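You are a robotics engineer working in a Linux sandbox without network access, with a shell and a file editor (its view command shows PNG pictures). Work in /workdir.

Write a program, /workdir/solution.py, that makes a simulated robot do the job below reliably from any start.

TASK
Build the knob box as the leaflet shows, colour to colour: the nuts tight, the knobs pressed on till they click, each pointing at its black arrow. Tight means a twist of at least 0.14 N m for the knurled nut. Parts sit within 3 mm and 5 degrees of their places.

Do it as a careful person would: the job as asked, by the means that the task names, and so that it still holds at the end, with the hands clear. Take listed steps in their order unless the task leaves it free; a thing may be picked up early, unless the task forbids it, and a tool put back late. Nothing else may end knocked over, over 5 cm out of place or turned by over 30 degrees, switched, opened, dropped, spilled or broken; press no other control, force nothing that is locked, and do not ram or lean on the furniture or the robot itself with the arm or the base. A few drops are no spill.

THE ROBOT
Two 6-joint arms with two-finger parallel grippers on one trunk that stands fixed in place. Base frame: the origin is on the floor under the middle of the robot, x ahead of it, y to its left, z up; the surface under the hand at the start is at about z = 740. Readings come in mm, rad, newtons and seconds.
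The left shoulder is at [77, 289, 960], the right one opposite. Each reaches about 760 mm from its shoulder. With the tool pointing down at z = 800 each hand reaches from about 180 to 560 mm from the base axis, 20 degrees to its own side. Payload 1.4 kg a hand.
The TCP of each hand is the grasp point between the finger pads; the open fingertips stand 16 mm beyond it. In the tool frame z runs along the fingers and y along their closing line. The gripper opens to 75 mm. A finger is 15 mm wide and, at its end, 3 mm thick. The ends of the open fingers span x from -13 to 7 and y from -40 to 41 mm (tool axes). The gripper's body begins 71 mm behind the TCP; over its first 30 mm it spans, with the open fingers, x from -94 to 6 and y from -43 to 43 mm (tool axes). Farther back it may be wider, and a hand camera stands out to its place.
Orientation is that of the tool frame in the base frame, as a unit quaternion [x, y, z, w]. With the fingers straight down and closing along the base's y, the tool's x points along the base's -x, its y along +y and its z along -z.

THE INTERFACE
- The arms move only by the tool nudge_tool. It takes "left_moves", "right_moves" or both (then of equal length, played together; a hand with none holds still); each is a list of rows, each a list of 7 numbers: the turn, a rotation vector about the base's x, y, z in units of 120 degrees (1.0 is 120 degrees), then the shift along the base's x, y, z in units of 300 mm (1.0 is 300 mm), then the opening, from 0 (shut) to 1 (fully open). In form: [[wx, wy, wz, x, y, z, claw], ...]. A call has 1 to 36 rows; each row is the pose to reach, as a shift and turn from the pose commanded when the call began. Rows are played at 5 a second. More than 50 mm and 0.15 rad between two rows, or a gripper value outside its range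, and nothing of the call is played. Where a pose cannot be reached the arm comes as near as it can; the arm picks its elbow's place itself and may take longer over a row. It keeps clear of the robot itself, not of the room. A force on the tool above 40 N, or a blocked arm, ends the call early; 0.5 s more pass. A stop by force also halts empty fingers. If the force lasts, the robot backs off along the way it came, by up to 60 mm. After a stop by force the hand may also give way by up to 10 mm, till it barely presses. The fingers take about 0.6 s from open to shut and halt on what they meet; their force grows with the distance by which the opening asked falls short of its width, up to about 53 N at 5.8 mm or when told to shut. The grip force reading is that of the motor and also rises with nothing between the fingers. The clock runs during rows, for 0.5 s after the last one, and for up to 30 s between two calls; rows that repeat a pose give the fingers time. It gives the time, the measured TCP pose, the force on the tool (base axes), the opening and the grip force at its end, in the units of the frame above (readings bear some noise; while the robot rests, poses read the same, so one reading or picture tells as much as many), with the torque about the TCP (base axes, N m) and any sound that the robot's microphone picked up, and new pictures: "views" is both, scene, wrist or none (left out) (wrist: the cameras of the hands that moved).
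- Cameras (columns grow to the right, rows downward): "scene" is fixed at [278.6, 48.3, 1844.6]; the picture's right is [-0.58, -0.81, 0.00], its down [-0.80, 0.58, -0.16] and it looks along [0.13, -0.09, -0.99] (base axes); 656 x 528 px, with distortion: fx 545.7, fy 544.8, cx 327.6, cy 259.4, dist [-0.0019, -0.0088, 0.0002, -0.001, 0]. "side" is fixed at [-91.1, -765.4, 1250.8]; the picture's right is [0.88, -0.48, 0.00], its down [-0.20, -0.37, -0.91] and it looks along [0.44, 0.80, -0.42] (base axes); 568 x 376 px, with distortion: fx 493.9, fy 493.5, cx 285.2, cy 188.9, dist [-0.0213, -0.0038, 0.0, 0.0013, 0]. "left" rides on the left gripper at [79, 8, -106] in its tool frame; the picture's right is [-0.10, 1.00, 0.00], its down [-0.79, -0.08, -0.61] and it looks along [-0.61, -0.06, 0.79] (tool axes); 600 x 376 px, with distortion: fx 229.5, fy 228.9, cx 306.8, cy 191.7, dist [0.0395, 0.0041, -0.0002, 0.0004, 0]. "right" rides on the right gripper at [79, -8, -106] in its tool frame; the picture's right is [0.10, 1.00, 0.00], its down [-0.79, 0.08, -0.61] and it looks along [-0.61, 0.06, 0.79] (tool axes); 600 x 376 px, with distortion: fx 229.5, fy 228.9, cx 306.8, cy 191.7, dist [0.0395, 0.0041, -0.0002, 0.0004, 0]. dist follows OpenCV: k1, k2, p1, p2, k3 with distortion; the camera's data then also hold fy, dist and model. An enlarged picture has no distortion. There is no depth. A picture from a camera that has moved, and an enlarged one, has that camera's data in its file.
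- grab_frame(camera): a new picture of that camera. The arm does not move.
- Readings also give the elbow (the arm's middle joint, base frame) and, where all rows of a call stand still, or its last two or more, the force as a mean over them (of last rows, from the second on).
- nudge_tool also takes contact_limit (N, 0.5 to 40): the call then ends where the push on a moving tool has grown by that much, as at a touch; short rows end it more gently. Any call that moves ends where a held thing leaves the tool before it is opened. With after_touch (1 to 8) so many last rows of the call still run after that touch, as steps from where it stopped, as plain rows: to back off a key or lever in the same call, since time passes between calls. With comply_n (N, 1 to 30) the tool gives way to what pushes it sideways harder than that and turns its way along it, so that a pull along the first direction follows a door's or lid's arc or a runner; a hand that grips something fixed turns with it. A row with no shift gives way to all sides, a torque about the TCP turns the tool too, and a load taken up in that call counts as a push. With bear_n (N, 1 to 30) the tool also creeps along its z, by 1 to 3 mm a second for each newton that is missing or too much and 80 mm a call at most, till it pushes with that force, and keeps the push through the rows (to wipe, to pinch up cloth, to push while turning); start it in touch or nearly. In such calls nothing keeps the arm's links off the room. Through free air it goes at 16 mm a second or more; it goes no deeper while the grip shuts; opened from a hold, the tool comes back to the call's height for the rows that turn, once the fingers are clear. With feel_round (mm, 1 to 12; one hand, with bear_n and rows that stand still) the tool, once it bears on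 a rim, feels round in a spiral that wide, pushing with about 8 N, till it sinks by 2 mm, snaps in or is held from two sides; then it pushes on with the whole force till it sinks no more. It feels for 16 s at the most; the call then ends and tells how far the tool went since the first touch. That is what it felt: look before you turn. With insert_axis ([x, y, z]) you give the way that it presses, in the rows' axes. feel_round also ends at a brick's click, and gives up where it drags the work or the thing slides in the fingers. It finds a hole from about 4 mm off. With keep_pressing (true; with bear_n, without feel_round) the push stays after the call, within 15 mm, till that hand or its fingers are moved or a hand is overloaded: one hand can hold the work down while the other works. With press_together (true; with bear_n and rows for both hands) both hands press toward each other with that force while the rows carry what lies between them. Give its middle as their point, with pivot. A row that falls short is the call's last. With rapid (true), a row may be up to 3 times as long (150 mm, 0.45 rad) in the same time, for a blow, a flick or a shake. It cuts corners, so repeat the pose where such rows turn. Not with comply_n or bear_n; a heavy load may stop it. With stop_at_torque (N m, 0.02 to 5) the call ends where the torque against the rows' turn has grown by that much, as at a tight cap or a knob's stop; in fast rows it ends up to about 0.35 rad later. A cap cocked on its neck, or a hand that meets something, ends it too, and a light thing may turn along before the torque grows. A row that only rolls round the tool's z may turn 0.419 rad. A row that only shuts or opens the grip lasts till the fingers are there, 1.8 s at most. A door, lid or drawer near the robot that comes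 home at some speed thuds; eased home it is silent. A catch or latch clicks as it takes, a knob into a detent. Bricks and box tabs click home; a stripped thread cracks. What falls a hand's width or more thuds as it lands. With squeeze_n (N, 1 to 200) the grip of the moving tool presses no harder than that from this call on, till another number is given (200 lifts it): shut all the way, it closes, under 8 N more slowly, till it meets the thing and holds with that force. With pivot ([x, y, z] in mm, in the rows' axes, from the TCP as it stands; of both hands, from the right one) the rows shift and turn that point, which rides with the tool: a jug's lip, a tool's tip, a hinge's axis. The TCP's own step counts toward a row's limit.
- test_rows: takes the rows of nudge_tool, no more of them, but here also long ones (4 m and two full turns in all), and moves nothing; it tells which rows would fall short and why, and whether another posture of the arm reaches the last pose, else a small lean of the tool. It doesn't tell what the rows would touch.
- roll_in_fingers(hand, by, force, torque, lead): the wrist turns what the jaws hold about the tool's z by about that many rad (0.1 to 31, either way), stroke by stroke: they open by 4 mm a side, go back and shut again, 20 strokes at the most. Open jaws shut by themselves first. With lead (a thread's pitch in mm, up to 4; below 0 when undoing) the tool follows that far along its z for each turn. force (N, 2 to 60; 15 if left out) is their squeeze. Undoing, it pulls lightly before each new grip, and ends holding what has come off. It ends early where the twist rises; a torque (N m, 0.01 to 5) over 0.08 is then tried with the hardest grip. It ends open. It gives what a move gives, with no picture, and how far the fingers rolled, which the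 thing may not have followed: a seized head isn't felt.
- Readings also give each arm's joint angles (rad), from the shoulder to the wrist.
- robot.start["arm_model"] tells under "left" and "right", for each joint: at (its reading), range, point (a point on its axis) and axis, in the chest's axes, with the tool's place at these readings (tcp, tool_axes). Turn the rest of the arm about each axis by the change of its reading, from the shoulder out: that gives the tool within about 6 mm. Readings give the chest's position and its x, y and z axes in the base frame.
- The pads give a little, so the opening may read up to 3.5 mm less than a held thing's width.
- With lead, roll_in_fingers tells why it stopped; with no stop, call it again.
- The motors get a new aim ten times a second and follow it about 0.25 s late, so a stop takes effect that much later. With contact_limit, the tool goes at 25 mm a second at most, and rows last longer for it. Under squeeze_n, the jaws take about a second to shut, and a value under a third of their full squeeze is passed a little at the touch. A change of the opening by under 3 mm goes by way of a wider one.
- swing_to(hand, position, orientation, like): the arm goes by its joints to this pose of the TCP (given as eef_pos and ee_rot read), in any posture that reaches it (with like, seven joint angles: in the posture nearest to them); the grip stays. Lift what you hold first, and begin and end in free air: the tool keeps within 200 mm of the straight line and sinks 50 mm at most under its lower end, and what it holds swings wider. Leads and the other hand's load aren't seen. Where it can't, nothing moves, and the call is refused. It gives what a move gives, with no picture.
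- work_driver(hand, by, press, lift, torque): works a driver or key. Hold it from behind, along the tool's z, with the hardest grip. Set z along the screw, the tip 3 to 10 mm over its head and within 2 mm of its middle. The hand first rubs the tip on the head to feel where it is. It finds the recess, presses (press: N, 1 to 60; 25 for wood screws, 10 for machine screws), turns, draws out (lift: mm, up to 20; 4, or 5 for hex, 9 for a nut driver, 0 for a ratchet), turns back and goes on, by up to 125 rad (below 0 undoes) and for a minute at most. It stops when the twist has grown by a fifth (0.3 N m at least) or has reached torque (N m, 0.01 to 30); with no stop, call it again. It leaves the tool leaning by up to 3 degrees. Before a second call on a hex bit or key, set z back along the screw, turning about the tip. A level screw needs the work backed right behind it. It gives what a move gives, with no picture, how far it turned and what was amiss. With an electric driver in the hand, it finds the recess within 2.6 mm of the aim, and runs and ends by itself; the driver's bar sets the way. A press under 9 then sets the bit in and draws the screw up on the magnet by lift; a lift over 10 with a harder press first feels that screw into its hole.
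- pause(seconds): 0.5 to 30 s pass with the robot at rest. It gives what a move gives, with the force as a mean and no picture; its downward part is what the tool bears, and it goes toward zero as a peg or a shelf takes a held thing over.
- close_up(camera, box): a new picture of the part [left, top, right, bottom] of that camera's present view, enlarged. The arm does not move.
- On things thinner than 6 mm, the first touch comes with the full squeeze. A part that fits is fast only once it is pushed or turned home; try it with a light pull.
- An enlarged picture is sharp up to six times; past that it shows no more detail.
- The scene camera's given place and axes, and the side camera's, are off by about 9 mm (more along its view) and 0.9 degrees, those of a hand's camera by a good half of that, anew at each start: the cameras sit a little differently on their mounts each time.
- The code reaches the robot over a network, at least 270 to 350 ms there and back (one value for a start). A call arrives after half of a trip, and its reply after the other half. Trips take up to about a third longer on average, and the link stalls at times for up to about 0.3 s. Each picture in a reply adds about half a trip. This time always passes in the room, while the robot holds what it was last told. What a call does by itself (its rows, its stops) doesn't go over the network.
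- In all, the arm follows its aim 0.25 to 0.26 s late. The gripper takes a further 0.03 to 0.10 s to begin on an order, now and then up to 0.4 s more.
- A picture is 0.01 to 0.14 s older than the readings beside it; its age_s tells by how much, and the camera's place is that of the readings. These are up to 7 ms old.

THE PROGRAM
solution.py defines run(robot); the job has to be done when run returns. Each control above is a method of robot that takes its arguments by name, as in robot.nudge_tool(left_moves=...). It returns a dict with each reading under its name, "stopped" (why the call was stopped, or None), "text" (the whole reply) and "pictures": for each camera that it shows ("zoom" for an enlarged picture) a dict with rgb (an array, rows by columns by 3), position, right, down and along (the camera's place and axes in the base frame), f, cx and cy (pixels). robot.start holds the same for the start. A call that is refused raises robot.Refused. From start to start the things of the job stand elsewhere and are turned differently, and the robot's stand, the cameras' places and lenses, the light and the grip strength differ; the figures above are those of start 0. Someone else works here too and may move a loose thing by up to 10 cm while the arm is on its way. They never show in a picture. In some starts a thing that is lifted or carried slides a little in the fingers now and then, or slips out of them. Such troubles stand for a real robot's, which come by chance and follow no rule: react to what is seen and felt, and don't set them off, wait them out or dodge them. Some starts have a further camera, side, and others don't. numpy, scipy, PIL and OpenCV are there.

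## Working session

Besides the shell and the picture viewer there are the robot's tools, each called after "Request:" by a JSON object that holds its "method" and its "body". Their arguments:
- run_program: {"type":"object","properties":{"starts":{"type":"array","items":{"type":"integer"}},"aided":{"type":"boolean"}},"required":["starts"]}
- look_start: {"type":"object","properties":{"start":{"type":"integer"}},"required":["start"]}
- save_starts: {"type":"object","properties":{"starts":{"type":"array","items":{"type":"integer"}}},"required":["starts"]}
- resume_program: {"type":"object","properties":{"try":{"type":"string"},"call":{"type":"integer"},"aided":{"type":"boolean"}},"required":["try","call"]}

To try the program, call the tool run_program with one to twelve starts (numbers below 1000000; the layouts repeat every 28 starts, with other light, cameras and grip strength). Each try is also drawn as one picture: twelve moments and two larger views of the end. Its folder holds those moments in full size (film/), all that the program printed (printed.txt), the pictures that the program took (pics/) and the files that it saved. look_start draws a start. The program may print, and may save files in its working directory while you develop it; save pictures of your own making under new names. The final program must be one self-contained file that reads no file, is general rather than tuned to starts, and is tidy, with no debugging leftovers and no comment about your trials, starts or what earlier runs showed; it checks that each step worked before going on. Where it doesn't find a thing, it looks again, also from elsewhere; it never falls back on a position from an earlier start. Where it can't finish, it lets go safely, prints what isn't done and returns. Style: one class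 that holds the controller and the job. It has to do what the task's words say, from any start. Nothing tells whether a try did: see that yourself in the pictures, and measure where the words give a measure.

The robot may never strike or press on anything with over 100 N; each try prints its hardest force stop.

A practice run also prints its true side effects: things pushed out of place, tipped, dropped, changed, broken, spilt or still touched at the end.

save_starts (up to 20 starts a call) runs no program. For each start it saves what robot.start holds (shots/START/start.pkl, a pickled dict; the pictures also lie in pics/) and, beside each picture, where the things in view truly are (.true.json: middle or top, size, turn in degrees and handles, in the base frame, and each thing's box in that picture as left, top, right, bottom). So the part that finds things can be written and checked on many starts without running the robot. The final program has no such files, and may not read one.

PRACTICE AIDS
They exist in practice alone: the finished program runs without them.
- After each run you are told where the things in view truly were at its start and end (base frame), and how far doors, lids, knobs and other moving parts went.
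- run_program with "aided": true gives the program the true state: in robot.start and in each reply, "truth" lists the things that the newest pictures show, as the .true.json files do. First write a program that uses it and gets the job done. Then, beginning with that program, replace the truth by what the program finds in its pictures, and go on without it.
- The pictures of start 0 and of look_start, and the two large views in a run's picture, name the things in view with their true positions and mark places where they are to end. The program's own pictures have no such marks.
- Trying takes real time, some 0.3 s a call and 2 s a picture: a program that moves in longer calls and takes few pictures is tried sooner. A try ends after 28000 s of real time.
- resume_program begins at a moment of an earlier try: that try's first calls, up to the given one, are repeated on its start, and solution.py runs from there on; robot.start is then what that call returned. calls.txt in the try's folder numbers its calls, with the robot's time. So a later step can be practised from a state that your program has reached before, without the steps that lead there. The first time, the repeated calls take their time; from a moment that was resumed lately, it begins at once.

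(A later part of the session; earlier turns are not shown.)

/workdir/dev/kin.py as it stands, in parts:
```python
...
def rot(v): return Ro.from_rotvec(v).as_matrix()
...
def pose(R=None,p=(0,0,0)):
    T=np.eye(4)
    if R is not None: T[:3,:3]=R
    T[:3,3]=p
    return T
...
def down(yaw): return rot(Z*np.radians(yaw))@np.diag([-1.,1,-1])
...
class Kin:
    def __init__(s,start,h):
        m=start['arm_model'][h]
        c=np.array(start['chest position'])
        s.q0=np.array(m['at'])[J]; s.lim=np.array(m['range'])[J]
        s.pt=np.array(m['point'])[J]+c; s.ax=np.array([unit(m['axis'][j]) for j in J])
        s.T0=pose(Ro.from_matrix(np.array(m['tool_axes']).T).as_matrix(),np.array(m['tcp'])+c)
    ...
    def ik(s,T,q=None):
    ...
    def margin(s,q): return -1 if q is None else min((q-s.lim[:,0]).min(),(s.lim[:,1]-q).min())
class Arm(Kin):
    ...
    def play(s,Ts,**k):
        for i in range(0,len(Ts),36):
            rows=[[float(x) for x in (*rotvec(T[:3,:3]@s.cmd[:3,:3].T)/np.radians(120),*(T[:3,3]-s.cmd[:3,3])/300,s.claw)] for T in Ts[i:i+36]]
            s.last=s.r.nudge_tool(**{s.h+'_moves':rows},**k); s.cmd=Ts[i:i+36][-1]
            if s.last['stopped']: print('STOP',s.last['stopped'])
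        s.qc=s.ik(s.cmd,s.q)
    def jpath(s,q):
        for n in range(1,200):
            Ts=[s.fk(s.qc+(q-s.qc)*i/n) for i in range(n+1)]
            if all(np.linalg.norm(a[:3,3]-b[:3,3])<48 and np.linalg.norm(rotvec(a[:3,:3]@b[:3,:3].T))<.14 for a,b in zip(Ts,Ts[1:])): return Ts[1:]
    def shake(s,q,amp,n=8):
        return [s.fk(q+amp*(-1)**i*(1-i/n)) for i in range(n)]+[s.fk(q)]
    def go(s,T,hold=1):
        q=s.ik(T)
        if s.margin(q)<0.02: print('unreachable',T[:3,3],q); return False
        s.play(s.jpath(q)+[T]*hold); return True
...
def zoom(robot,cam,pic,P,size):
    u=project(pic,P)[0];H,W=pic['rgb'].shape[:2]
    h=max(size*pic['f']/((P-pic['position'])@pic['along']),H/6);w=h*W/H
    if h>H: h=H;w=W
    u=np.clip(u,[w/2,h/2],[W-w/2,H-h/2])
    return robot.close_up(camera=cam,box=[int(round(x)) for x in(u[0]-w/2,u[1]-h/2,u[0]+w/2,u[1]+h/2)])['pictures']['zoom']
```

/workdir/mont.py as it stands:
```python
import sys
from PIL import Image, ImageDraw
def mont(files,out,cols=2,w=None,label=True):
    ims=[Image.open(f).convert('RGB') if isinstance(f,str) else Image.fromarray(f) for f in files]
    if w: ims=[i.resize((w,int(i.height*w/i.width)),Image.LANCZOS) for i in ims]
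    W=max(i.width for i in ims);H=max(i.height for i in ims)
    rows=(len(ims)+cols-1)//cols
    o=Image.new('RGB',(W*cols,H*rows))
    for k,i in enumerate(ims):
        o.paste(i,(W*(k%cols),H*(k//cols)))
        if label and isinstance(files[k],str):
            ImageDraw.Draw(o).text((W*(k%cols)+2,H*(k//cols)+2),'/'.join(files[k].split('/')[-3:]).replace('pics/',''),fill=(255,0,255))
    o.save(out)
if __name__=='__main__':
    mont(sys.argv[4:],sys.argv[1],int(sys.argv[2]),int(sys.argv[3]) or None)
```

Request:
{"method": "run_program", "body": {"starts": [2,3,11,8,13,5], "aided": true}}

```text
start 2: the program ran to its end; ended at 70 s after 62 calls; force stops 0; side effects: none; picture: runs/004_start2/film.png
truly, at the start (base frame, mm): knob box case middle [402.0, 72.0, 756.0], turned -165.0 degrees; red potentiometer middle [393.0, 167.0, 760.0], turned -124.0 degrees; yellow potentiometer middle [474.0, 481.0, 760.0], turned 141.0 degrees; green potentiometer middle [328.0, 237.0, 760.0], turned -156.0 degrees; blue potentiometer middle [656.0, 217.0, 769.0], turned 118.0 degrees; front panel middle [593.0, 115.0, 758.0], turned -90.0 degrees; knurled nut middle [472.0, 395.0, 753.0], turned 22.0 degrees; red knob middle [574.0, -107.0, 758.0], turned -76.0 degrees; knurled nut middle [537.0, 336.0, 753.0], turned -41.0 degrees; yellow knob middle [516.0, -46.0, 758.0], turned 171.0 degrees; knurled nut middle [444.0, -154.0, 751.0], turned 87.0 degrees; green knob middle [317.0, -26.0, 749.0], turned 64.0 degrees; knurled nut middle [553.0, -163.0, 753.0], turned -90.0 degrees; blue knob middle [593.0, -49.0, 758.0], turned 22.0 degrees; blue wiping cloth middle [575.0, -388.0, 754.0], its own corners [[701.0, -499.0, 741.0], [703.0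, -308.0, 741.0], [451.0, -297.0, 741.0], [445.0, -455.0, 741.0]], 45% lying open; knob project board middle [605.0, 115.0, 748.0], turned -90.0 degrees
truly, at the end (base frame, mm): knob box case middle [337.0, 70.0, 752.0], turned -164.0 degrees; red potentiometer middle [393.0, 167.0, 760.0], turned -124.0 degrees; yellow potentiometer middle [474.0, 481.0, 760.0], turned 141.0 degrees; green potentiometer middle [328.0, 237.0, 760.0], turned -156.0 degrees; blue potentiometer middle [656.0, 217.0, 769.0], turned 118.0 degrees; front panel middle [593.0, 115.0, 758.0], turned -90.0 degrees; knurled nut middle [472.0, 395.0, 753.0], turned 22.0 degrees; red knob middle [574.0, -107.0, 758.0], turned -76.0 degrees; knurled nut middle [537.0, 336.0, 753.0], turned -41.0 degrees; yellow knob middle [516.0, -46.0, 758.0], turned 171.0 degrees; knurled nut middle [444.0, -154.0, 751.0], turned 87.0 degrees; green knob middle [317.0, -26.0, 749.0], turned 64.0 degrees; knurled nut middle [553.0, -163.0, 753.0], turned -90.0 degrees; blue knob middle [593.0, -49.0, 758.0], turned 22.0 degrees; blue wiping cloth middle [575.0, -388.0, 754.0], its own corners [[701.0, -499.0, 741.0], [703.0, -308.0, 741.0], [451.0, -297.0, 741.0], [445.0, -455.0, 741.0]], 45% lying open; knob project board middle [605.0, 115.0, 748.0], turned -90.0 degrees
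wall 1798032665.5764995 /workdir/runs/004_start2 2
wall end 1798032767.9527147 102.376216173172

start 3: the program ran to its end; ended at 78 s after 69 calls; force stops 0; side effects: none; picture: runs/004_start3/film.png
truly, at the start (base frame, mm): knob box case middle [342.0, -25.0, 752.0], turned -90.0 degrees; red potentiometer middle [642.0, 73.0, 769.0], turned -60.0 degrees; yellow potentiometer middle [593.0, 223.0, 769.0], turned -163.0 degrees; green potentiometer middle [391.0, 209.0, 765.0], turned 110.0 degrees; blue potentiometer middle [602.0, 280.0, 769.0], turned 44.0 degrees; front panel middle [543.0, -35.0, 758.0], turned -90.0 degrees; knurled nut middle [450.0, 208.0, 753.0], turned 33.0 degrees; red knob middle [524.0, -288.0, 758.0], turned -121.0 degrees; knurled nut middle [526.0, 294.0, 753.0], turned 37.0 degrees; yellow knob middle [313.0, -181.0, 749.0], turned -134.0 degrees; knurled nut middle [466.0, -325.0, 753.0], turned 87.0 degrees; green knob middle [394.0, -214.0, 753.0], turned 95.0 degrees; knurled nut middle [519.0, -352.0, 753.0], turned 59.0 degrees; blue knob middle [503.0, -197.0, 758.0], turned -110.0 degrees; knob project board middle [555.0, -35.0, 748.0], turned -90.0 degrees
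truly, at the end (base frame, mm): knob box case middle [342.0, -25.0, 752.0], turned -90.0 degrees; red potentiometer middle [642.0, 73.0, 769.0], turned -60.0 degrees; yellow potentiometer middle [593.0, 223.0, 769.0], turned -163.0 degrees; green potentiometer middle [391.0, 209.0, 765.0], turned 110.0 degrees; blue potentiometer middle [602.0, 280.0, 769.0], turned 44.0 degrees; front panel middle [543.0, -35.0, 758.0], turned -90.0 degrees; knurled nut middle [450.0, 208.0, 753.0], turned 33.0 degrees; red knob middle [524.0, -288.0, 758.0], turned -121.0 degrees; knurled nut middle [526.0, 294.0, 753.0], turned 37.0 degrees; yellow knob middle [313.0, -181.0, 749.0], turned -134.0 degrees; knurled nut middle [466.0, -325.0, 753.0], turned 87.0 degrees; green knob middle [394.0, -214.0, 753.0], turned 95.0 degrees; knurled nut middle [519.0, -352.0, 753.0], turned 59.0 degrees; blue knob middle [503.0, -197.0, 758.0], turned -110.0 degrees; blue wiping cloth middle [525.0, -538.0, 754.0], its own corners [[651.0, -649.0, 741.0], [653.0, -458.0, 741.0], [401.0, -447.0, 741.0], [395.0, -606.0, 741.0]], 45% lying open; knob project board middle [555.0, -35.0, 748.0], turned -90.0 degrees
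wall 1798032703.035484 /workdir/runs/004_start3 2
STOP stopped in row 8 (left hand): the arm was blocked (forearm on something outside); the commanded pose is now the measured one
unreachable [582.75356901 224.47997596 892.63703305] None
STOP stopped in row 2 (left hand): the arm was blocked; the commanded pose is now the measured one
STOP stopped in row 3 (left hand): the arm was blocked; the commanded pose is now the measured one
unreachable [533.92315776 -39.97901717 881.63703305] None
wall end 1798032817.3027253 114.26724195480347

start 11: the program ran to its end; ended at 83 s after 69 calls; force stops 0; side effects: none; picture: runs/004_start11/film.png
truly, at the start (base frame, mm): knob box case middle [405.0, 50.0, 756.0], turned 158.0 degrees; red potentiometer middle [634.0, 344.0, 769.0], turned 64.0 degrees; yellow potentiometer middle [484.0, 378.0, 765.0], turned 128.0 degrees; green potentiometer middle [492.0, -45.0, 769.0], turned -88.0 degrees; blue potentiometer middle [694.0, 137.0, 769.0], turned -101.0 degrees; front panel middle [593.0, 15.0, 758.0], turned -90.0 degrees; knurled nut middle [465.0, 302.0, 753.0], turned 8.0 degrees; red knob middle [595.0, -172.0, 758.0], turned -163.0 degrees; knurled nut middle [625.0, 276.0, 753.0], turned 0.0 degrees; yellow knob middle [446.0, -124.0, 754.0], turned -14.0 degrees; knurled nut middle [352.0, -238.0, 744.0], turned -179.0 degrees; green knob middle [432.0, -224.0, 752.0], turned 98.0 degrees; knurled nut middle [534.0, -291.0, 753.0], turned -31.0 degrees; blue knob middle [553.0, -147.0, 758.0], turned -110.0 degrees; blue wiping cloth middle [575.0, -488.0, 754.0], its own corners [[701.0, -599.0, 741.0], [703.0, -408.0, 741.0], [451.0, -397.0, 741.0], [445.0, -556.0, 741.0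]], 45% lying open
truly, at the end (base frame, mm): knob box case middle [405.0, 50.0, 756.0], turned 158.0 degrees; red potentiometer middle [634.0, 344.0, 769.0], turned 64.0 degrees; yellow potentiometer middle [484.0, 378.0, 765.0], turned 128.0 degrees; green potentiometer middle [492.0, -45.0, 769.0], turned -88.0 degrees; blue potentiometer middle [694.0, 137.0, 769.0], turned -101.0 degrees; front panel middle [593.0, 15.0, 758.0], turned -90.0 degrees; knurled nut middle [465.0, 302.0, 753.0], turned 8.0 degrees; red knob middle [595.0, -172.0, 758.0], turned -163.0 degrees; knurled nut middle [625.0, 276.0, 753.0], turned 0.0 degrees; yellow knob middle [446.0, -124.0, 754.0], turned -14.0 degrees; knurled nut middle [352.0, -238.0, 744.0], turned -179.0 degrees; green knob middle [432.0, -224.0, 752.0], turned 98.0 degrees; knurled nut middle [534.0, -291.0, 753.0], turned -31.0 degrees; blue knob middle [553.0, -147.0, 758.0], turned -110.0 degrees; blue wiping cloth middle [575.0, -488.0, 754.0], its own corners [[701.0, -599.0, 741.0], [703.0, -408.0, 741.0], [451.0, -397.0, 741.0], [445.0, -556.0, 741.0]], 45% lying open; knob project board middle [605.0, 15.0, 748.0], turned -90.0 degrees
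wall 1798032703.228 /workdir/runs/004_start11 2
unreachable [578.09196464  22.96996826 879.25231148] None
unreachable [ 546.36607594 -149.0583865   882.39231012] None
wall end 1798032818.8649142 115.6369149684906

start 8: the program ran to its end; ended at 69 s after 60 calls; force stops 0; side effects: none; picture: runs/004_start8/film.png
truly, at the start (base frame, mm): knob box case middle [413.0, 31.0, 757.0], turned -17.0 degrees; red potentiometer middle [625.0, 128.0, 769.0], turned 47.0 degrees; yellow potentiometer middle [439.0, 322.0, 763.0], turned -52.0 degrees; green potentiometer middle [693.0, -118.0, 769.0], turned -42.0 degrees; blue potentiometer middle [378.0, 152.0, 760.0], turned -142.0 degrees; front panel middle [593.0, -35.0, 758.0], turned -90.0 degrees; knurled nut middle [477.0, 265.0, 753.0], turned 92.0 degrees; red knob middle [593.0, -248.0, 758.0], turned -43.0 degrees; knurled nut middle [603.0, 304.0, 753.0], turned 162.0 degrees; yellow knob middle [507.0, -152.0, 758.0], turned 0.0 degrees; knurled nut middle [446.0, -321.0, 748.0], turned 160.0 degrees; green knob middle [485.0, -246.0, 758.0], turned 53.0 degrees; knurled nut middle [596.0, -369.0, 753.0], turned 175.0 degrees; blue knob middle [553.0, -197.0, 758.0], turned -110.0 degrees; blue wiping cloth middle [575.0, -538.0, 754.0], its own corners [[701.0, -649.0, 741.0], [703.0, -458.0, 741.0], [451.0, -447.0, 741.0], [445.0, -606.0, 741.0]], 45% lying open
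truly, at the end (base frame, mm): knob box case middle [413.0, 31.0, 757.0], turned -17.0 degrees; red potentiometer middle [625.0, 128.0, 769.0], turned 47.0 degrees; yellow potentiometer middle [439.0, 322.0, 763.0], turned -52.0 degrees; green potentiometer middle [693.0, -118.0, 769.0], turned -42.0 degrees; blue potentiometer middle [378.0, 152.0, 760.0], turned -142.0 degrees; front panel middle [593.0, -35.0, 758.0], turned -90.0 degrees; knurled nut middle [477.0, 265.0, 753.0], turned 92.0 degrees; red knob middle [593.0, -248.0, 758.0], turned -43.0 degrees; knurled nut middle [603.0, 304.0, 753.0], turned 162.0 degrees; yellow knob middle [507.0, -152.0, 758.0], turned 0.0 degrees; knurled nut middle [446.0, -321.0, 748.0], turned 160.0 degrees; green knob middle [481.0, -246.0, 758.0], turned 51.0 degrees; knurled nut middle [596.0, -369.0, 753.0], turned 175.0 degrees; blue knob middle [553.0, -197.0, 758.0], turned -110.0 degrees; blue wiping cloth middle [575.0, -538.0, 754.0], its own corners [[701.0, -649.0, 741.0], [703.0, -458.0, 741.0], [451.0, -447.0, 741.0], [445.0, -606.0, 741.0]], 45% lying open; knob project board middle [605.0, -35.0, 748.0], turned -90.0 degrees
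wall 1798032668.001653 /workdir/runs/004_start8 2
STOP stopped in row 13 (left hand): the arm was blocked (forearm on something outside); the commanded pose is now the measured one
STOP stopped in row 6 (left hand): the arm was blocked; the commanded pose is now the measured one
STOP stopped in row 2 (left hand): the arm was blocked; the commanded pose is now the measured one
unreachable [577.86181593 -42.52364908 879.25231148] None
unreachable [ 549.58731452 -197.71230291  882.84778792] None
wall end 1798032772.3524647 104.35081267356873

start 13: the program ran to its end; ended at 68 s after 58 calls; force stops 0; side effects: none; picture: runs/004_start13/film.png
truly, at the start (base frame, mm): knob box case middle [379.0, 52.0, 752.0], turned 96.0 degrees; red potentiometer middle [503.0, -16.0, 769.0], turned -89.0 degrees; yellow potentiometer middle [686.0, 71.0, 769.0], turned 68.0 degrees; green potentiometer middle [626.0, 234.0, 769.0], turned 45.0 degrees; blue potentiometer middle [529.0, 345.0, 769.0], turned -40.0 degrees; front panel middle [593.0, 15.0, 758.0], turned -90.0 degrees; knurled nut middle [451.0, 267.0, 750.0], turned -158.0 degrees; red knob middle [584.0, -237.0, 758.0], turned -99.0 degrees; knurled nut middle [565.0, 295.0, 753.0], turned -90.0 degrees; yellow knob middle [502.0, -152.0, 758.0], turned 175.0 degrees; knurled nut middle [419.0, -292.0, 744.0], turned 178.0 degrees; green knob middle [486.0, -247.0, 758.0], turned -110.0 degrees; knurled nut middle [625.0, -311.0, 753.0], turned -32.0 degrees; blue knob middle [553.0, -147.0, 758.0], turned -110.0 degrees; blue wiping cloth middle [575.0, -488.0, 754.0], its own corners [[701.0, -599.0, 741.0], [703.0, -408.0, 741.0], [451.0, -397.0, 741.0], [445.0, -555.0,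 741.0]], 45% lying open; knob project board middle [605.0, 15.0, 748.0], turned -90.0 degrees
truly, at the end (base frame, mm): knob box case middle [379.0, 52.0, 752.0], turned 96.0 degrees; red potentiometer middle [503.0, -16.0, 769.0], turned -89.0 degrees; yellow potentiometer middle [686.0, 71.0, 769.0], turned 68.0 degrees; green potentiometer middle [626.0, 234.0, 769.0], turned 45.0 degrees; blue potentiometer middle [529.0, 345.0, 769.0], turned -40.0 degrees; front panel middle [593.0, 15.0, 758.0], turned -90.0 degrees; knurled nut middle [451.0, 267.0, 750.0], turned -158.0 degrees; red knob middle [584.0, -237.0, 758.0], turned -99.0 degrees; knurled nut middle [565.0, 295.0, 753.0], turned -90.0 degrees; yellow knob middle [502.0, -152.0, 758.0], turned 175.0 degrees; knurled nut middle [419.0, -292.0, 744.0], turned 178.0 degrees; green knob middle [486.0, -247.0, 758.0], turned -110.0 degrees; knurled nut middle [625.0, -311.0, 753.0], turned -32.0 degrees; blue knob middle [553.0, -147.0, 758.0], turned -110.0 degrees; blue wiping cloth middle [575.0, -488.0, 754.0], its own corners [[701.0, -599.0, 741.0], [703.0, -408.0, 741.0], [451.0, -397.0, 741.0], [445.0, -555.0, 741.0]], 45% lying open
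wall 1798032667.9130764 /workdir/runs/004_start13 2
STOP stopped in row 12 (left hand): the arm was blocked (forearm on something outside); the commanded pose is now the measured one
unreachable [661.85501339  79.83748152 884.64177772] None
unreachable [661.85501339  79.83748152 884.64177772] None
unreachable [578.0936683   22.97315417 879.25231148] None
unreachable [ 546.3651969  -149.05555132  882.39231012] None
wall end 1798032771.5110402 103.59796452522278

start 5: the program ran to its end; ended at 67 s after 58 calls; force stops 0; side effects: none; picture: runs/004_start5/film.png
truly, at the start (base frame, mm): knob box case middle [376.0, -81.0, 757.0], turned -179.0 degrees; red potentiometer middle [392.0, 226.0, 765.0], turned -76.0 degrees; yellow potentiometer middle [611.0, 25.0, 769.0], turned 157.0 degrees; green potentiometer middle [302.0, 139.0, 760.0], turned -34.0 degrees; blue potentiometer middle [506.0, 145.0, 769.0], turned -142.0 degrees; front panel middle [543.0, -35.0, 758.0], turned -90.0 degrees; knurled nut middle [494.0, 338.0, 744.0], turned -69.0 degrees; red knob middle [599.0, -233.0, 758.0], turned -158.0 degrees; knurled nut middle [591.0, 278.0, 753.0], turned -137.0 degrees; yellow knob middle [445.0, -195.0, 758.0], turned -140.0 degrees; knurled nut middle [447.0, -311.0, 753.0], turned -90.0 degrees; green knob middle [454.0, -253.0, 758.0], turned -65.0 degrees; knurled nut middle [511.0, -290.0, 753.0], turned 100.0 degrees; blue knob middle [590.0, -182.0, 758.0], turned 161.0 degrees; knob project board middle [555.0, -35.0, 748.0], turned -90.0 degrees; blue wiping cloth middle [525.0, -538.0, 754.0], its own corners [[651.0, -649.0, 741.0], [653.0, -458.0, 741.0], [401.0, -447.0, 741.0], [395.0, -606.0, 741.0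]], 45% lying open
truly, at the end (base frame, mm): knob box case middle [376.0, -81.0, 757.0], turned -179.0 degrees; red potentiometer middle [392.0, 226.0, 765.0], turned -76.0 degrees; yellow potentiometer middle [611.0, 25.0, 769.0], turned 157.0 degrees; green potentiometer middle [302.0, 139.0, 760.0], turned -34.0 degrees; blue potentiometer middle [506.0, 145.0, 769.0], turned -142.0 degrees; front panel middle [543.0, -35.0, 758.0], turned -90.0 degrees; knurled nut middle [494.0, 338.0, 744.0], turned -69.0 degrees; red knob middle [599.0, -233.0, 758.0], turned -158.0 degrees; knurled nut middle [591.0, 278.0, 753.0], turned -137.0 degrees; yellow knob middle [445.0, -195.0, 758.0], turned -140.0 degrees; knurled nut middle [447.0, -311.0, 753.0], turned -90.0 degrees; green knob middle [454.0, -253.0, 758.0], turned -65.0 degrees; knurled nut middle [511.0, -290.0, 753.0], turned 100.0 degrees; blue knob middle [590.0, -182.0, 758.0], turned 161.0 degrees; blue wiping cloth middle [525.0, -538.0, 754.0], its own corners [[651.0, -649.0, 741.0], [653.0, -458.0, 741.0], [401.0, -447.0, 741.0], [395.0, -606.0, 741.0]], 45% lying open; knob project board middle [555.0, -35.0, 748.0], turned -90.0 degrees
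wall 1798032665.618125 /workdir/runs/004_start5 2
STOP stopped in row 12 (left hand): the arm was blocked (forearm on something outside); the commanded pose is now the measured one
unreachable [593.1062632   33.93387839 888.64101615] None
unreachable [593.1062632   33.93387839 888.64101615] None
unreachable [533.92280003 -39.97836495 881.63703305] None
unreachable [ 579.89426164 -184.2480501   881.63703305] None
wall end 1798032767.4932973 101.87517285346985
```

```bash
cd /workdir; cut -c1-200 runs/004_start5/calls.txt | sed -n '1,4p;17,40p'; python3 mont.py tmp/a.png 4 490 runs/004_start5/film/0[0-7]*
```

```text
1 3.0 s nudge_tool
2 6.1 s nudge_tool
3 6.4 s grab_frame
4 6.9 s close_up
17 13.4 s close_up
18 17.7 s nudge_tool
19 19.1 s nudge_tool
20 19.4 s grab_frame
21 20.0 s close_up
22 21.9 s nudge_tool
23 22.3 s grab_frame
24 22.8 s close_up
25 24.4 s nudge_tool
26 26.7 s nudge_tool
27 29.7 s nudge_tool
28 31.2 s nudge_tool
29 31.5 s grab_frame
30 32.0 s close_up
31 34.1 s nudge_tool
32 34.4 s grab_frame
33 34.9 s close_up
34 36.5 s nudge_tool
35 38.5 s nudge_tool
36 40.4 s nudge_tool
37 40.8 s grab_frame
38 41.3 s close_up
39 42.7 s nudge_tool
40 43.1 s grab_frame
```

View /workdir/tmp/a.png

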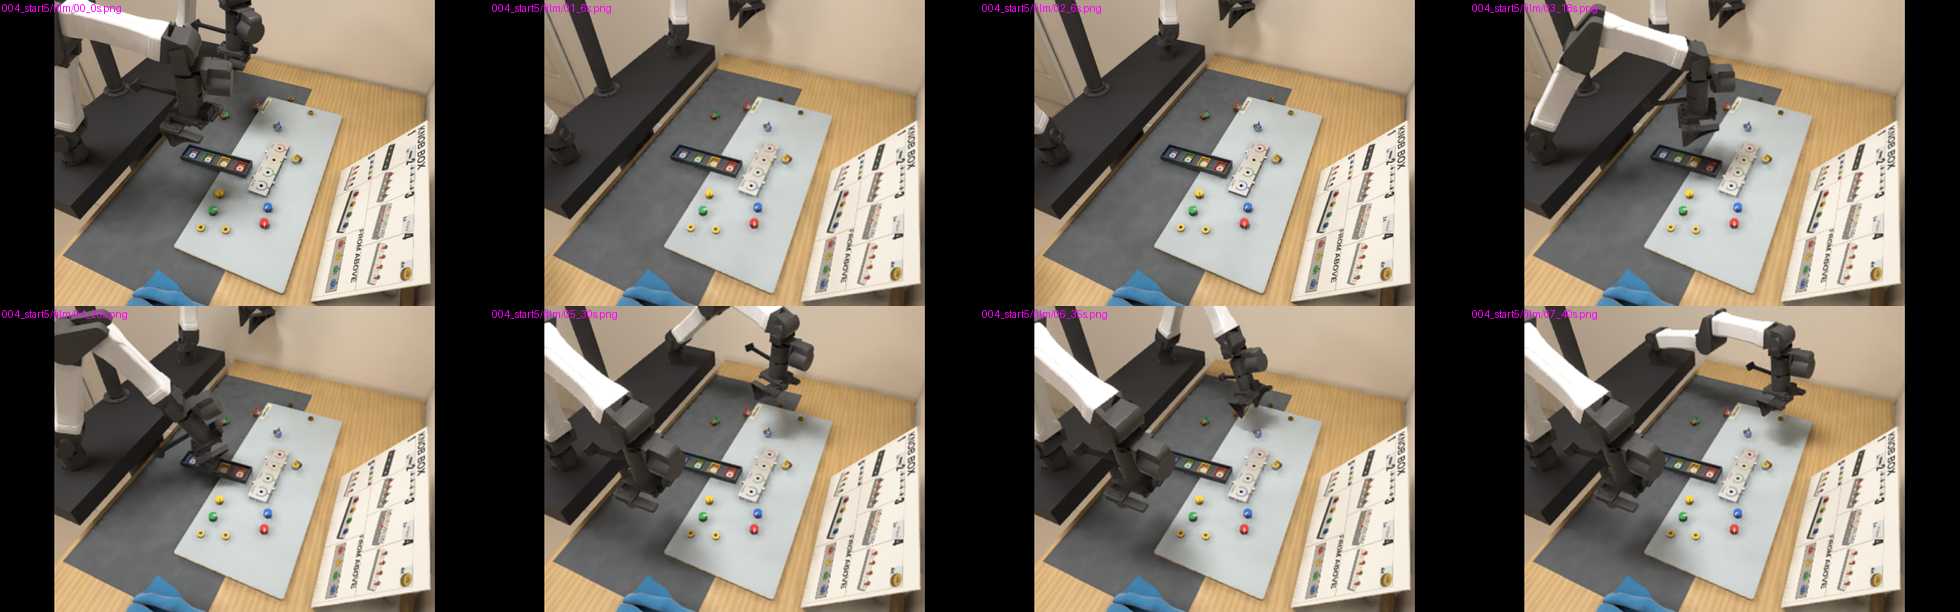

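```bash
cd /workdir; cat > tmp/v.py <<'E'
import pickle,sys;sys.path.insert(0,'.')
from mont import mont
ims=[]
for s in (11,2,13):
    D=pickle.load(open(f'runs/004_start{s}/data.pkl','rb'))
    for i,(t,h,T,q,p,z) in enumerate(D['w']):
        if s==11 or 'nut' in t['name']: ims.append(z['rgb'])
mont(ims,'tmp/a.png',3)
E
python3 tmp/v.py
```

```text
(no output)
```

View /workdir/tmp/a.png

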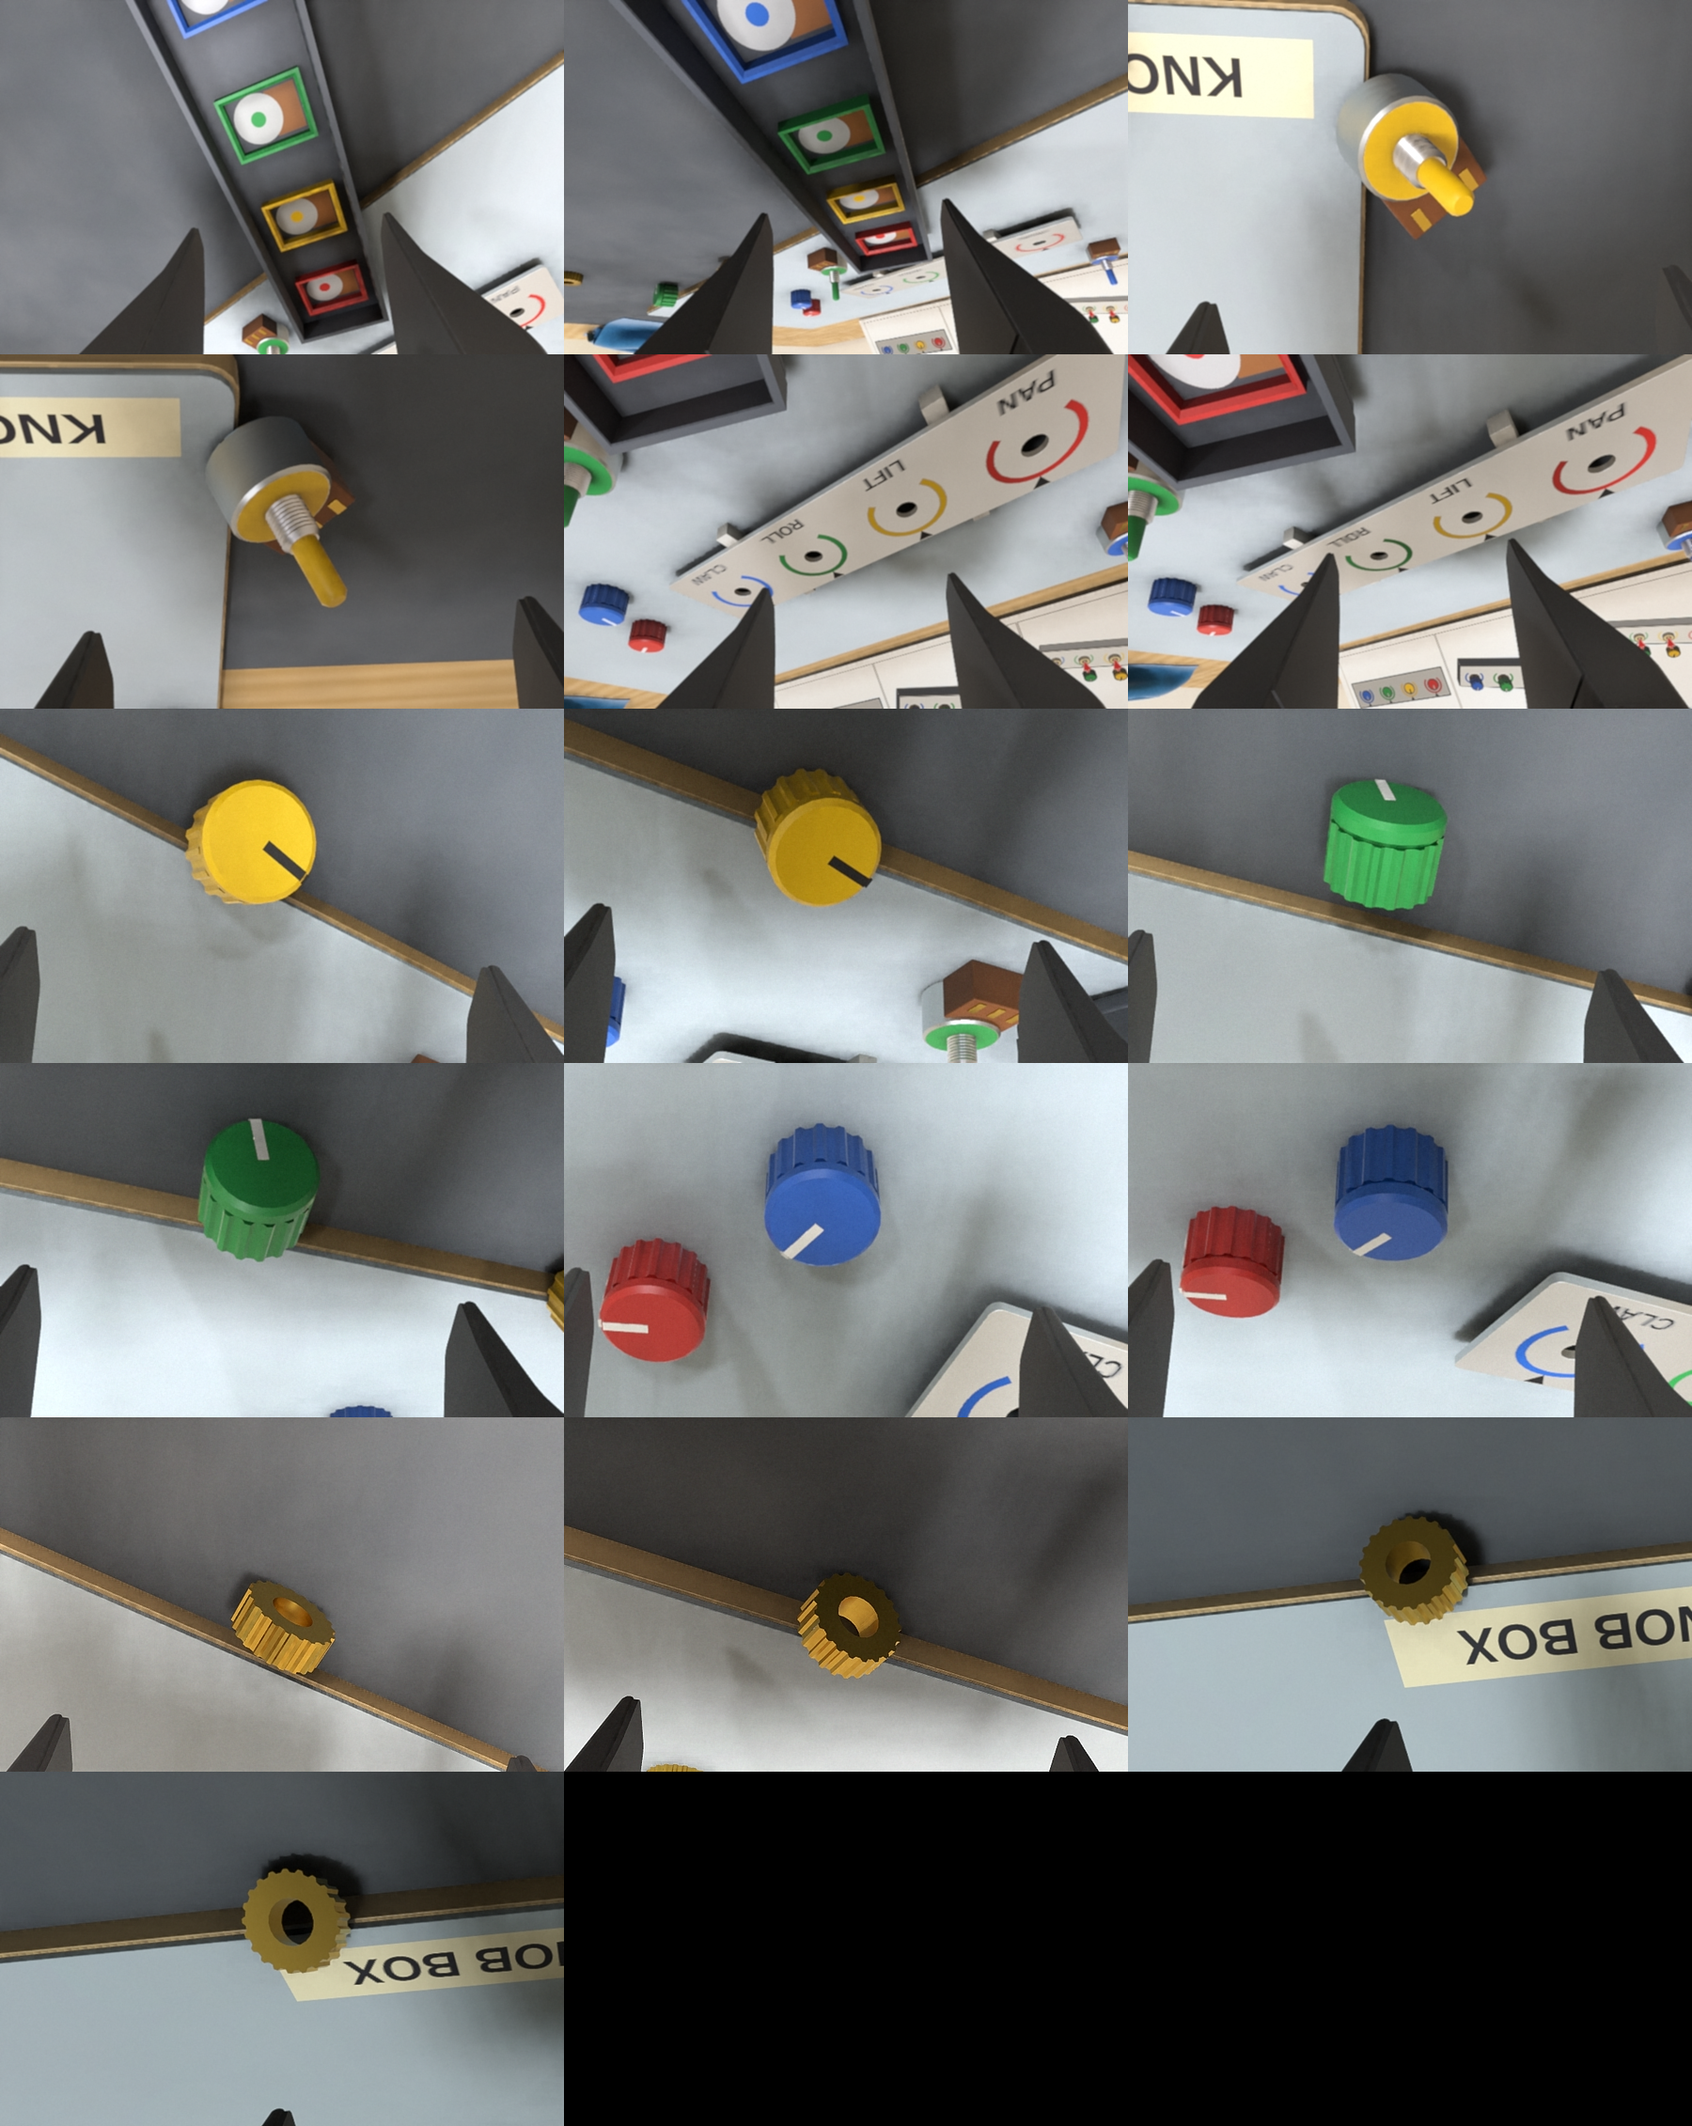

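```bash
cd /workdir; cat > tmp/rect.py <<'E'
import cv2,numpy as np,json
from PIL import Image
def cam(f):
    c=json.load(open(f+'.json'));c['rgb']=np.array(Image.open(f+'.png').convert('RGB'));return c
def rect(c,obj,px,z,S=6):
    K=np.array([[c['f'],0,c['cx']],[0,c['f'],c['cy']],[0,0,1]])
    R=np.array([c['right'],c['down'],c['along']])
    from scipy.optimize import least_squares
    def pr(x,P):
        a=x[3];Rz=np.array([[np.cos(a),-np.sin(a),0],[np.sin(a),np.cos(a),0],[0,0,1]])
        d=(P@Rz.T+x[:3]-c['position'])@R.T@K.T;return d[:,:2]/d[:,2:]
    r=min((least_squares(lambda x:(pr(x,np.array(obj,float))-px).ravel(),[400,0,740,a]) for a in(1.5,-1.5)),key=lambda r:r.cost);print(r.x,r.fun.round(1))
    xs,ys=np.meshgrid(np.arange(-120*S,120*S)/S,-np.arange(-35*S,35*S)/S)
    u=pr(r.x,np.c_[xs.ravel(),ys.ravel(),np.full(xs.size,z)]).reshape(*xs.shape,2).astype('f4')
    o=cv2.remap(c['rgb'],u[...,0],u[...,1],cv2.INTER_CUBIC);g=o.copy()
    for x in range(-120,120,10): cv2.line(g,((x+120)*S,0),((x+120)*S,70*S),(0,0,0));cv2.putText(o,str(x),((x+120)*S,10),0,.35,(255,0,255))
    for y in range(-30,31,10): cv2.line(g,(0,(35-y)*S),(240*S,(35-y)*S),(0,0,0));cv2.putText(o,str(y),(0,(35-y)*S),0,.35,(255,0,255))
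    return cv2.addWeighted(o,.75,g,.25,0)
c=cam('runs/002_start0/pics/006_zoom')
O=[[-114,-30,23],[-114,30,23],[114,30,23],[114,-30,23]];px=[[509,44],[596,159],[153,480],[67,361]]
a=rect(c,O,px,9);b=rect(c,O,px,17)
c=cam('runs/002_start0/pics/008_zoom')
d=rect(c,[[-113,29,3],[113,29,3],[113,-29,3],[-113,-29,3]],[[57,403],[494,99],[572,208],[133,516]],3)
Image.fromarray(np.vstack([a,b,d])).save('tmp/a.png')
i=Image.open('runs/002_start0/pics/009_zoom.png').crop((125,245,215,345)).resize((720,800),Image.BICUBIC)
j=Image.open('runs/002_start0/pics/010_zoom.png').crop((270,220,450,370)).resize((960,800),Image.BICUBIC)
o=Image.new('RGB',(1680,800));o.paste(i,(0,0));o.paste(j,(720,0));o.save('tmp/b.png')
E
python3 tmp/rect.py
```

```text
[ 259.34592605 -129.36818482  741.68075682    1.56482428] [-0.4 -0.5  0.   0.5  0.1  0.8  0.2 -0.9]
[ 259.34592605 -129.36818482  741.68075682    1.56482428] [-0.4 -0.5  0.   0.5  0.1  0.8  0.2 -0.9]
[545.85879838  56.81785555 751.45018246  -1.5680782 ] [-0.5  1.1  0.3  1.3  0.3 -1.2 -0.  -1.1]
```

View /workdir/tmp/a.png

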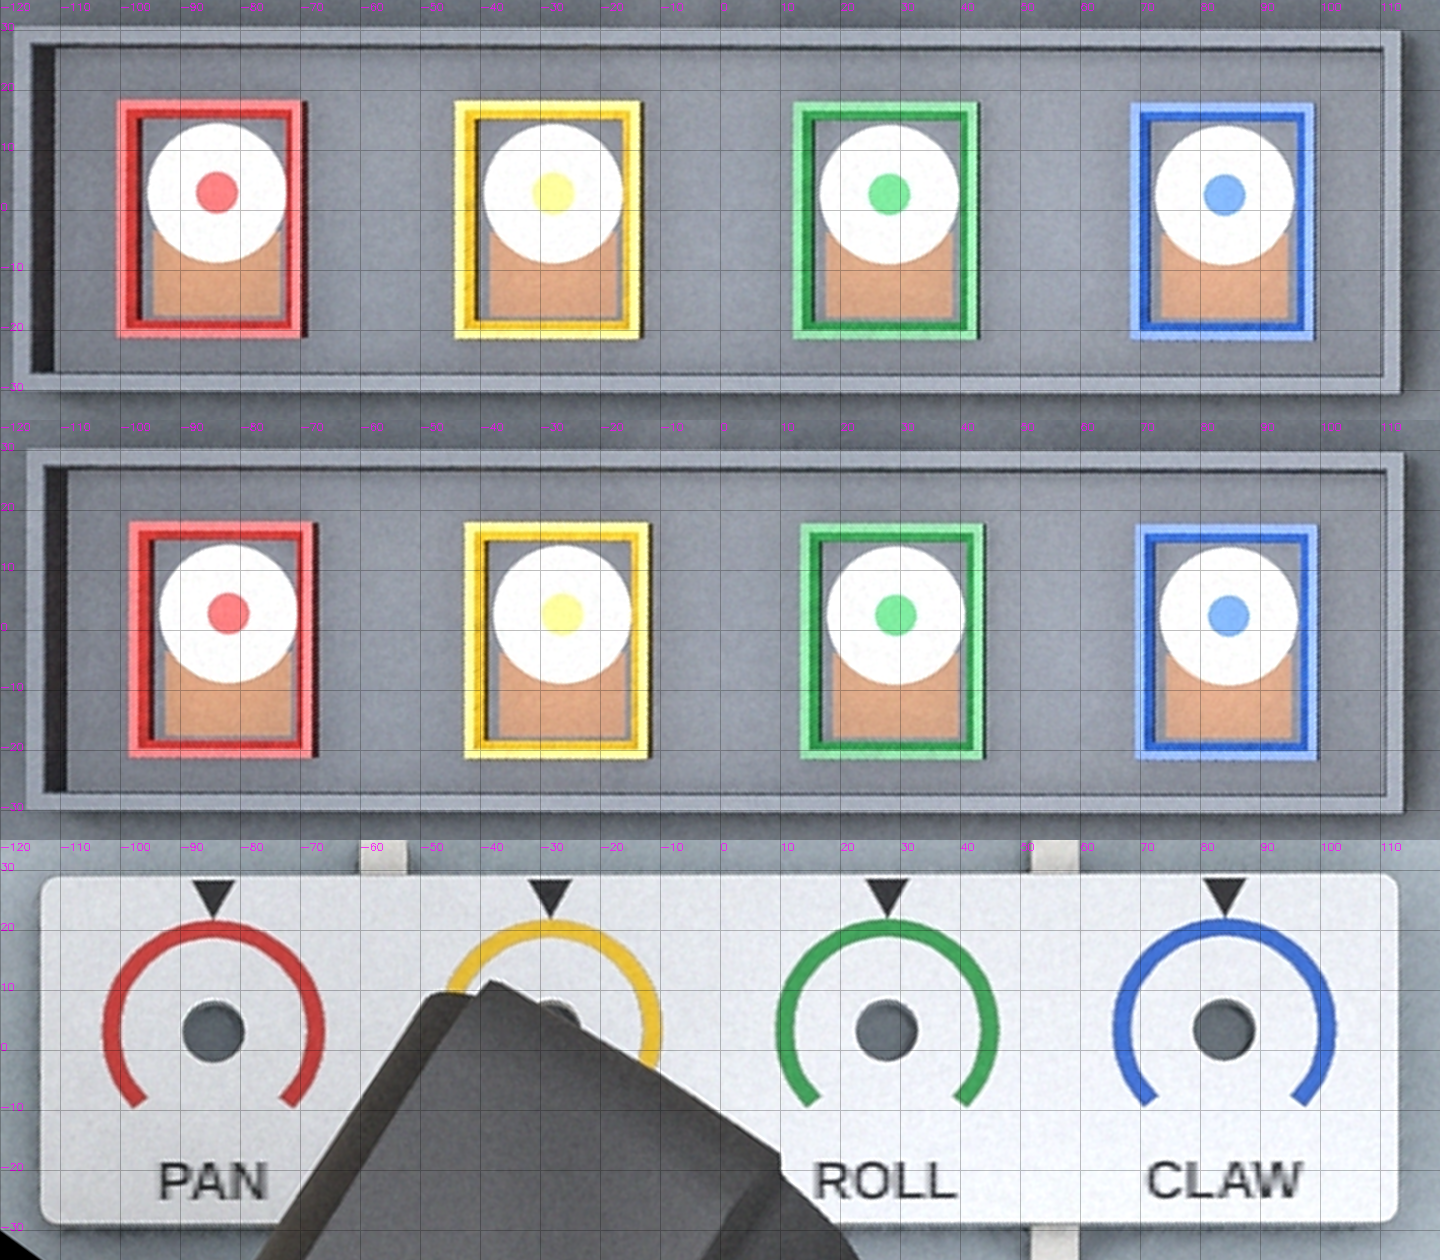

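View /workdir/tmp/b.png

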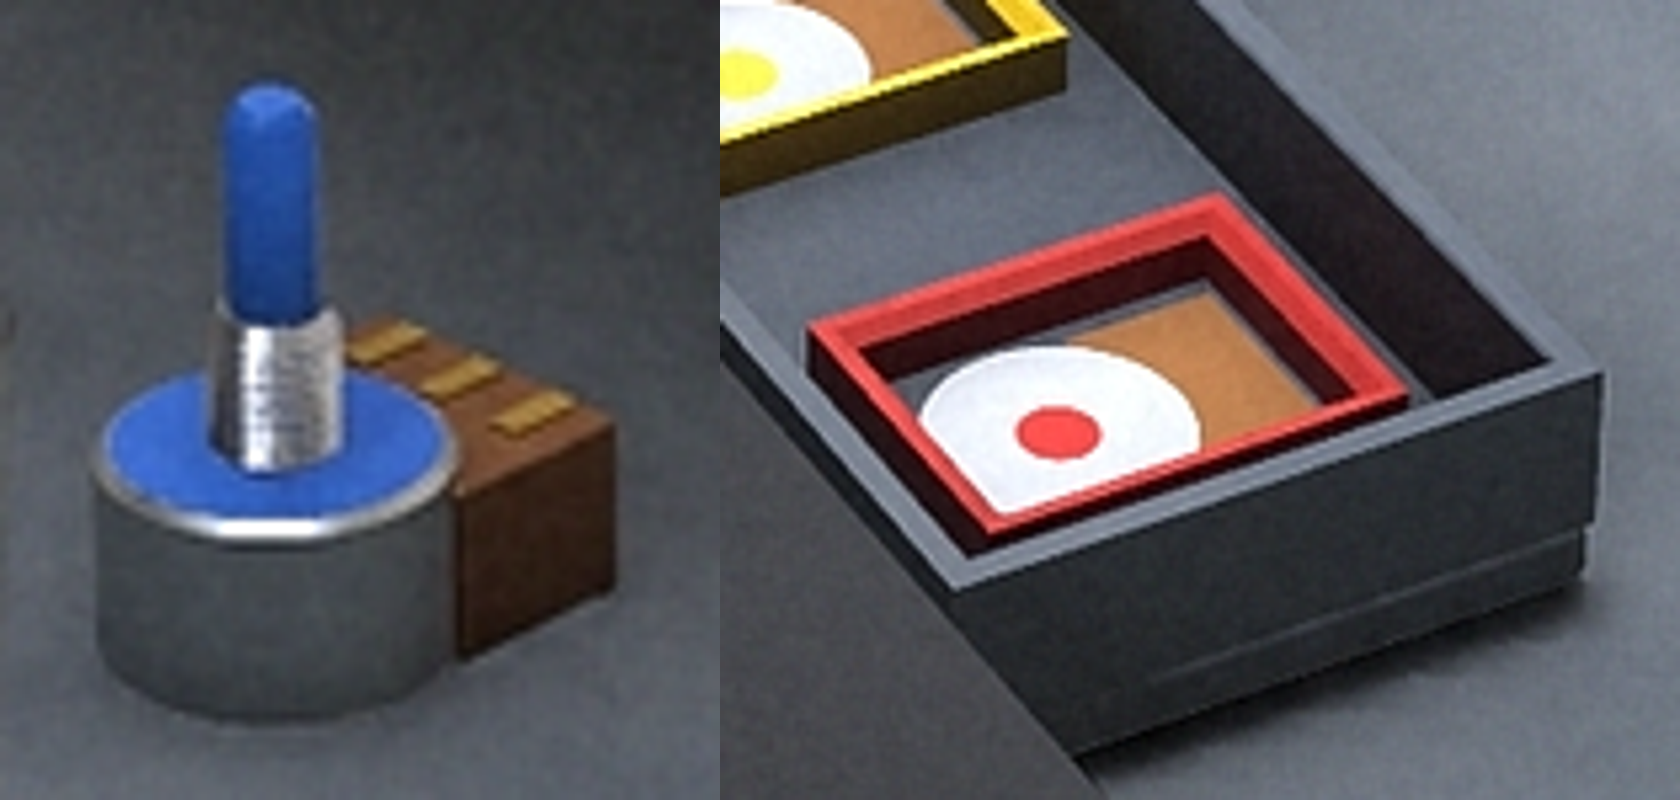

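```bash
cd /workdir; cat > dev/e2.py <<'E'
def run(robot):
    A={h:Arm(robot,h) for h in('left','right')}
    park={'left':pose(down(0),[210,330,960]),'right':pose(down(0),[210,-330,960])}
    for h in A: A[h].go(park[h])
    r=robot.grab_frame(camera='scene');sc=r['pictures']['scene'];tr=r['truth']
    D={'scene':sc,'truth':tr,'start':robot.start,'w':[],'f':[],'s':[]}
    case=[t for t in tr if 'case' in t['name']][0]
    rng=np.random.default_rng(0)
    for h,a in A.items():
        n=0
        while n<22:
            c=np.array(case['centre'])
            d=c-a.pt[0];yaw=np.degrees(np.arctan2(d[1],d[0]))
            R=rot(np.r_[rng.normal(0,.22,2),0])@down(yaw+rng.uniform(-105,105))
            T=pose(R,c+[*rng.uniform(-50,50,2),rng.uniform(75,130)])
            q=a.ik(T)
            if a.margin(q)<.15 or R[2,2]>-.85 or (T@[100,0,-106,1])[0]<170: continue
            if n==0: a.play(a.jpath(q))
            amp=[0,.01,.02,.04][n%4]
            a.play(a.jpath(q)+a.shake(q,amp*np.array([.6,.6,.6,1,1,1]),6)+[T])
            print(h,amp,np.round(a.T[:3,3]-T[:3,3],1),np.round(1000*(a.q-q)),a.last.get(h+'_mean force'))
            r=robot.close_up(camera=h,box=[90,0,510,263]);z=r['pictures']['zoom']
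            case=([t for t in r['truth'] if 'case' in t['name']] or [case])[0]
            D['w'].append((case,h,a.T,a.q,q,z));n+=1
        a.go(pose(down(0),[400,200 if h=='left' else -200,850]))
        for cl in(1,.66,.33,0):
            a.claw=cl;a.play([a.cmd]*3)
            D['f'].append((h,a.T,a.last[h+'_width'],robot.close_up(camera=h,box=[205,130,405,255])['pictures']['zoom']))
        a.claw=1;a.play([a.cmd]*3)
        if h=='right':
            sd=robot.start['pictures']['side'];d=a.T[:3,3]-sd['position'];y=np.degrees(np.arctan2(d[1],d[0]))
            for yaw in(y-90,y):
              if a.go(pose(down(yaw),[400,-200,850])):
                for off,size in((0,50),(90,260)):
                    D['s'].append((a.T,zoom(robot,'side',sd,a.T[:3,3]+Z*off,size)))
        a.go(park[h])
    pickle.dump(D,open('data.pkl','wb'))
E
cat dev/kin.py dev/e2.py > solution.py
```

```text
(no output)
```

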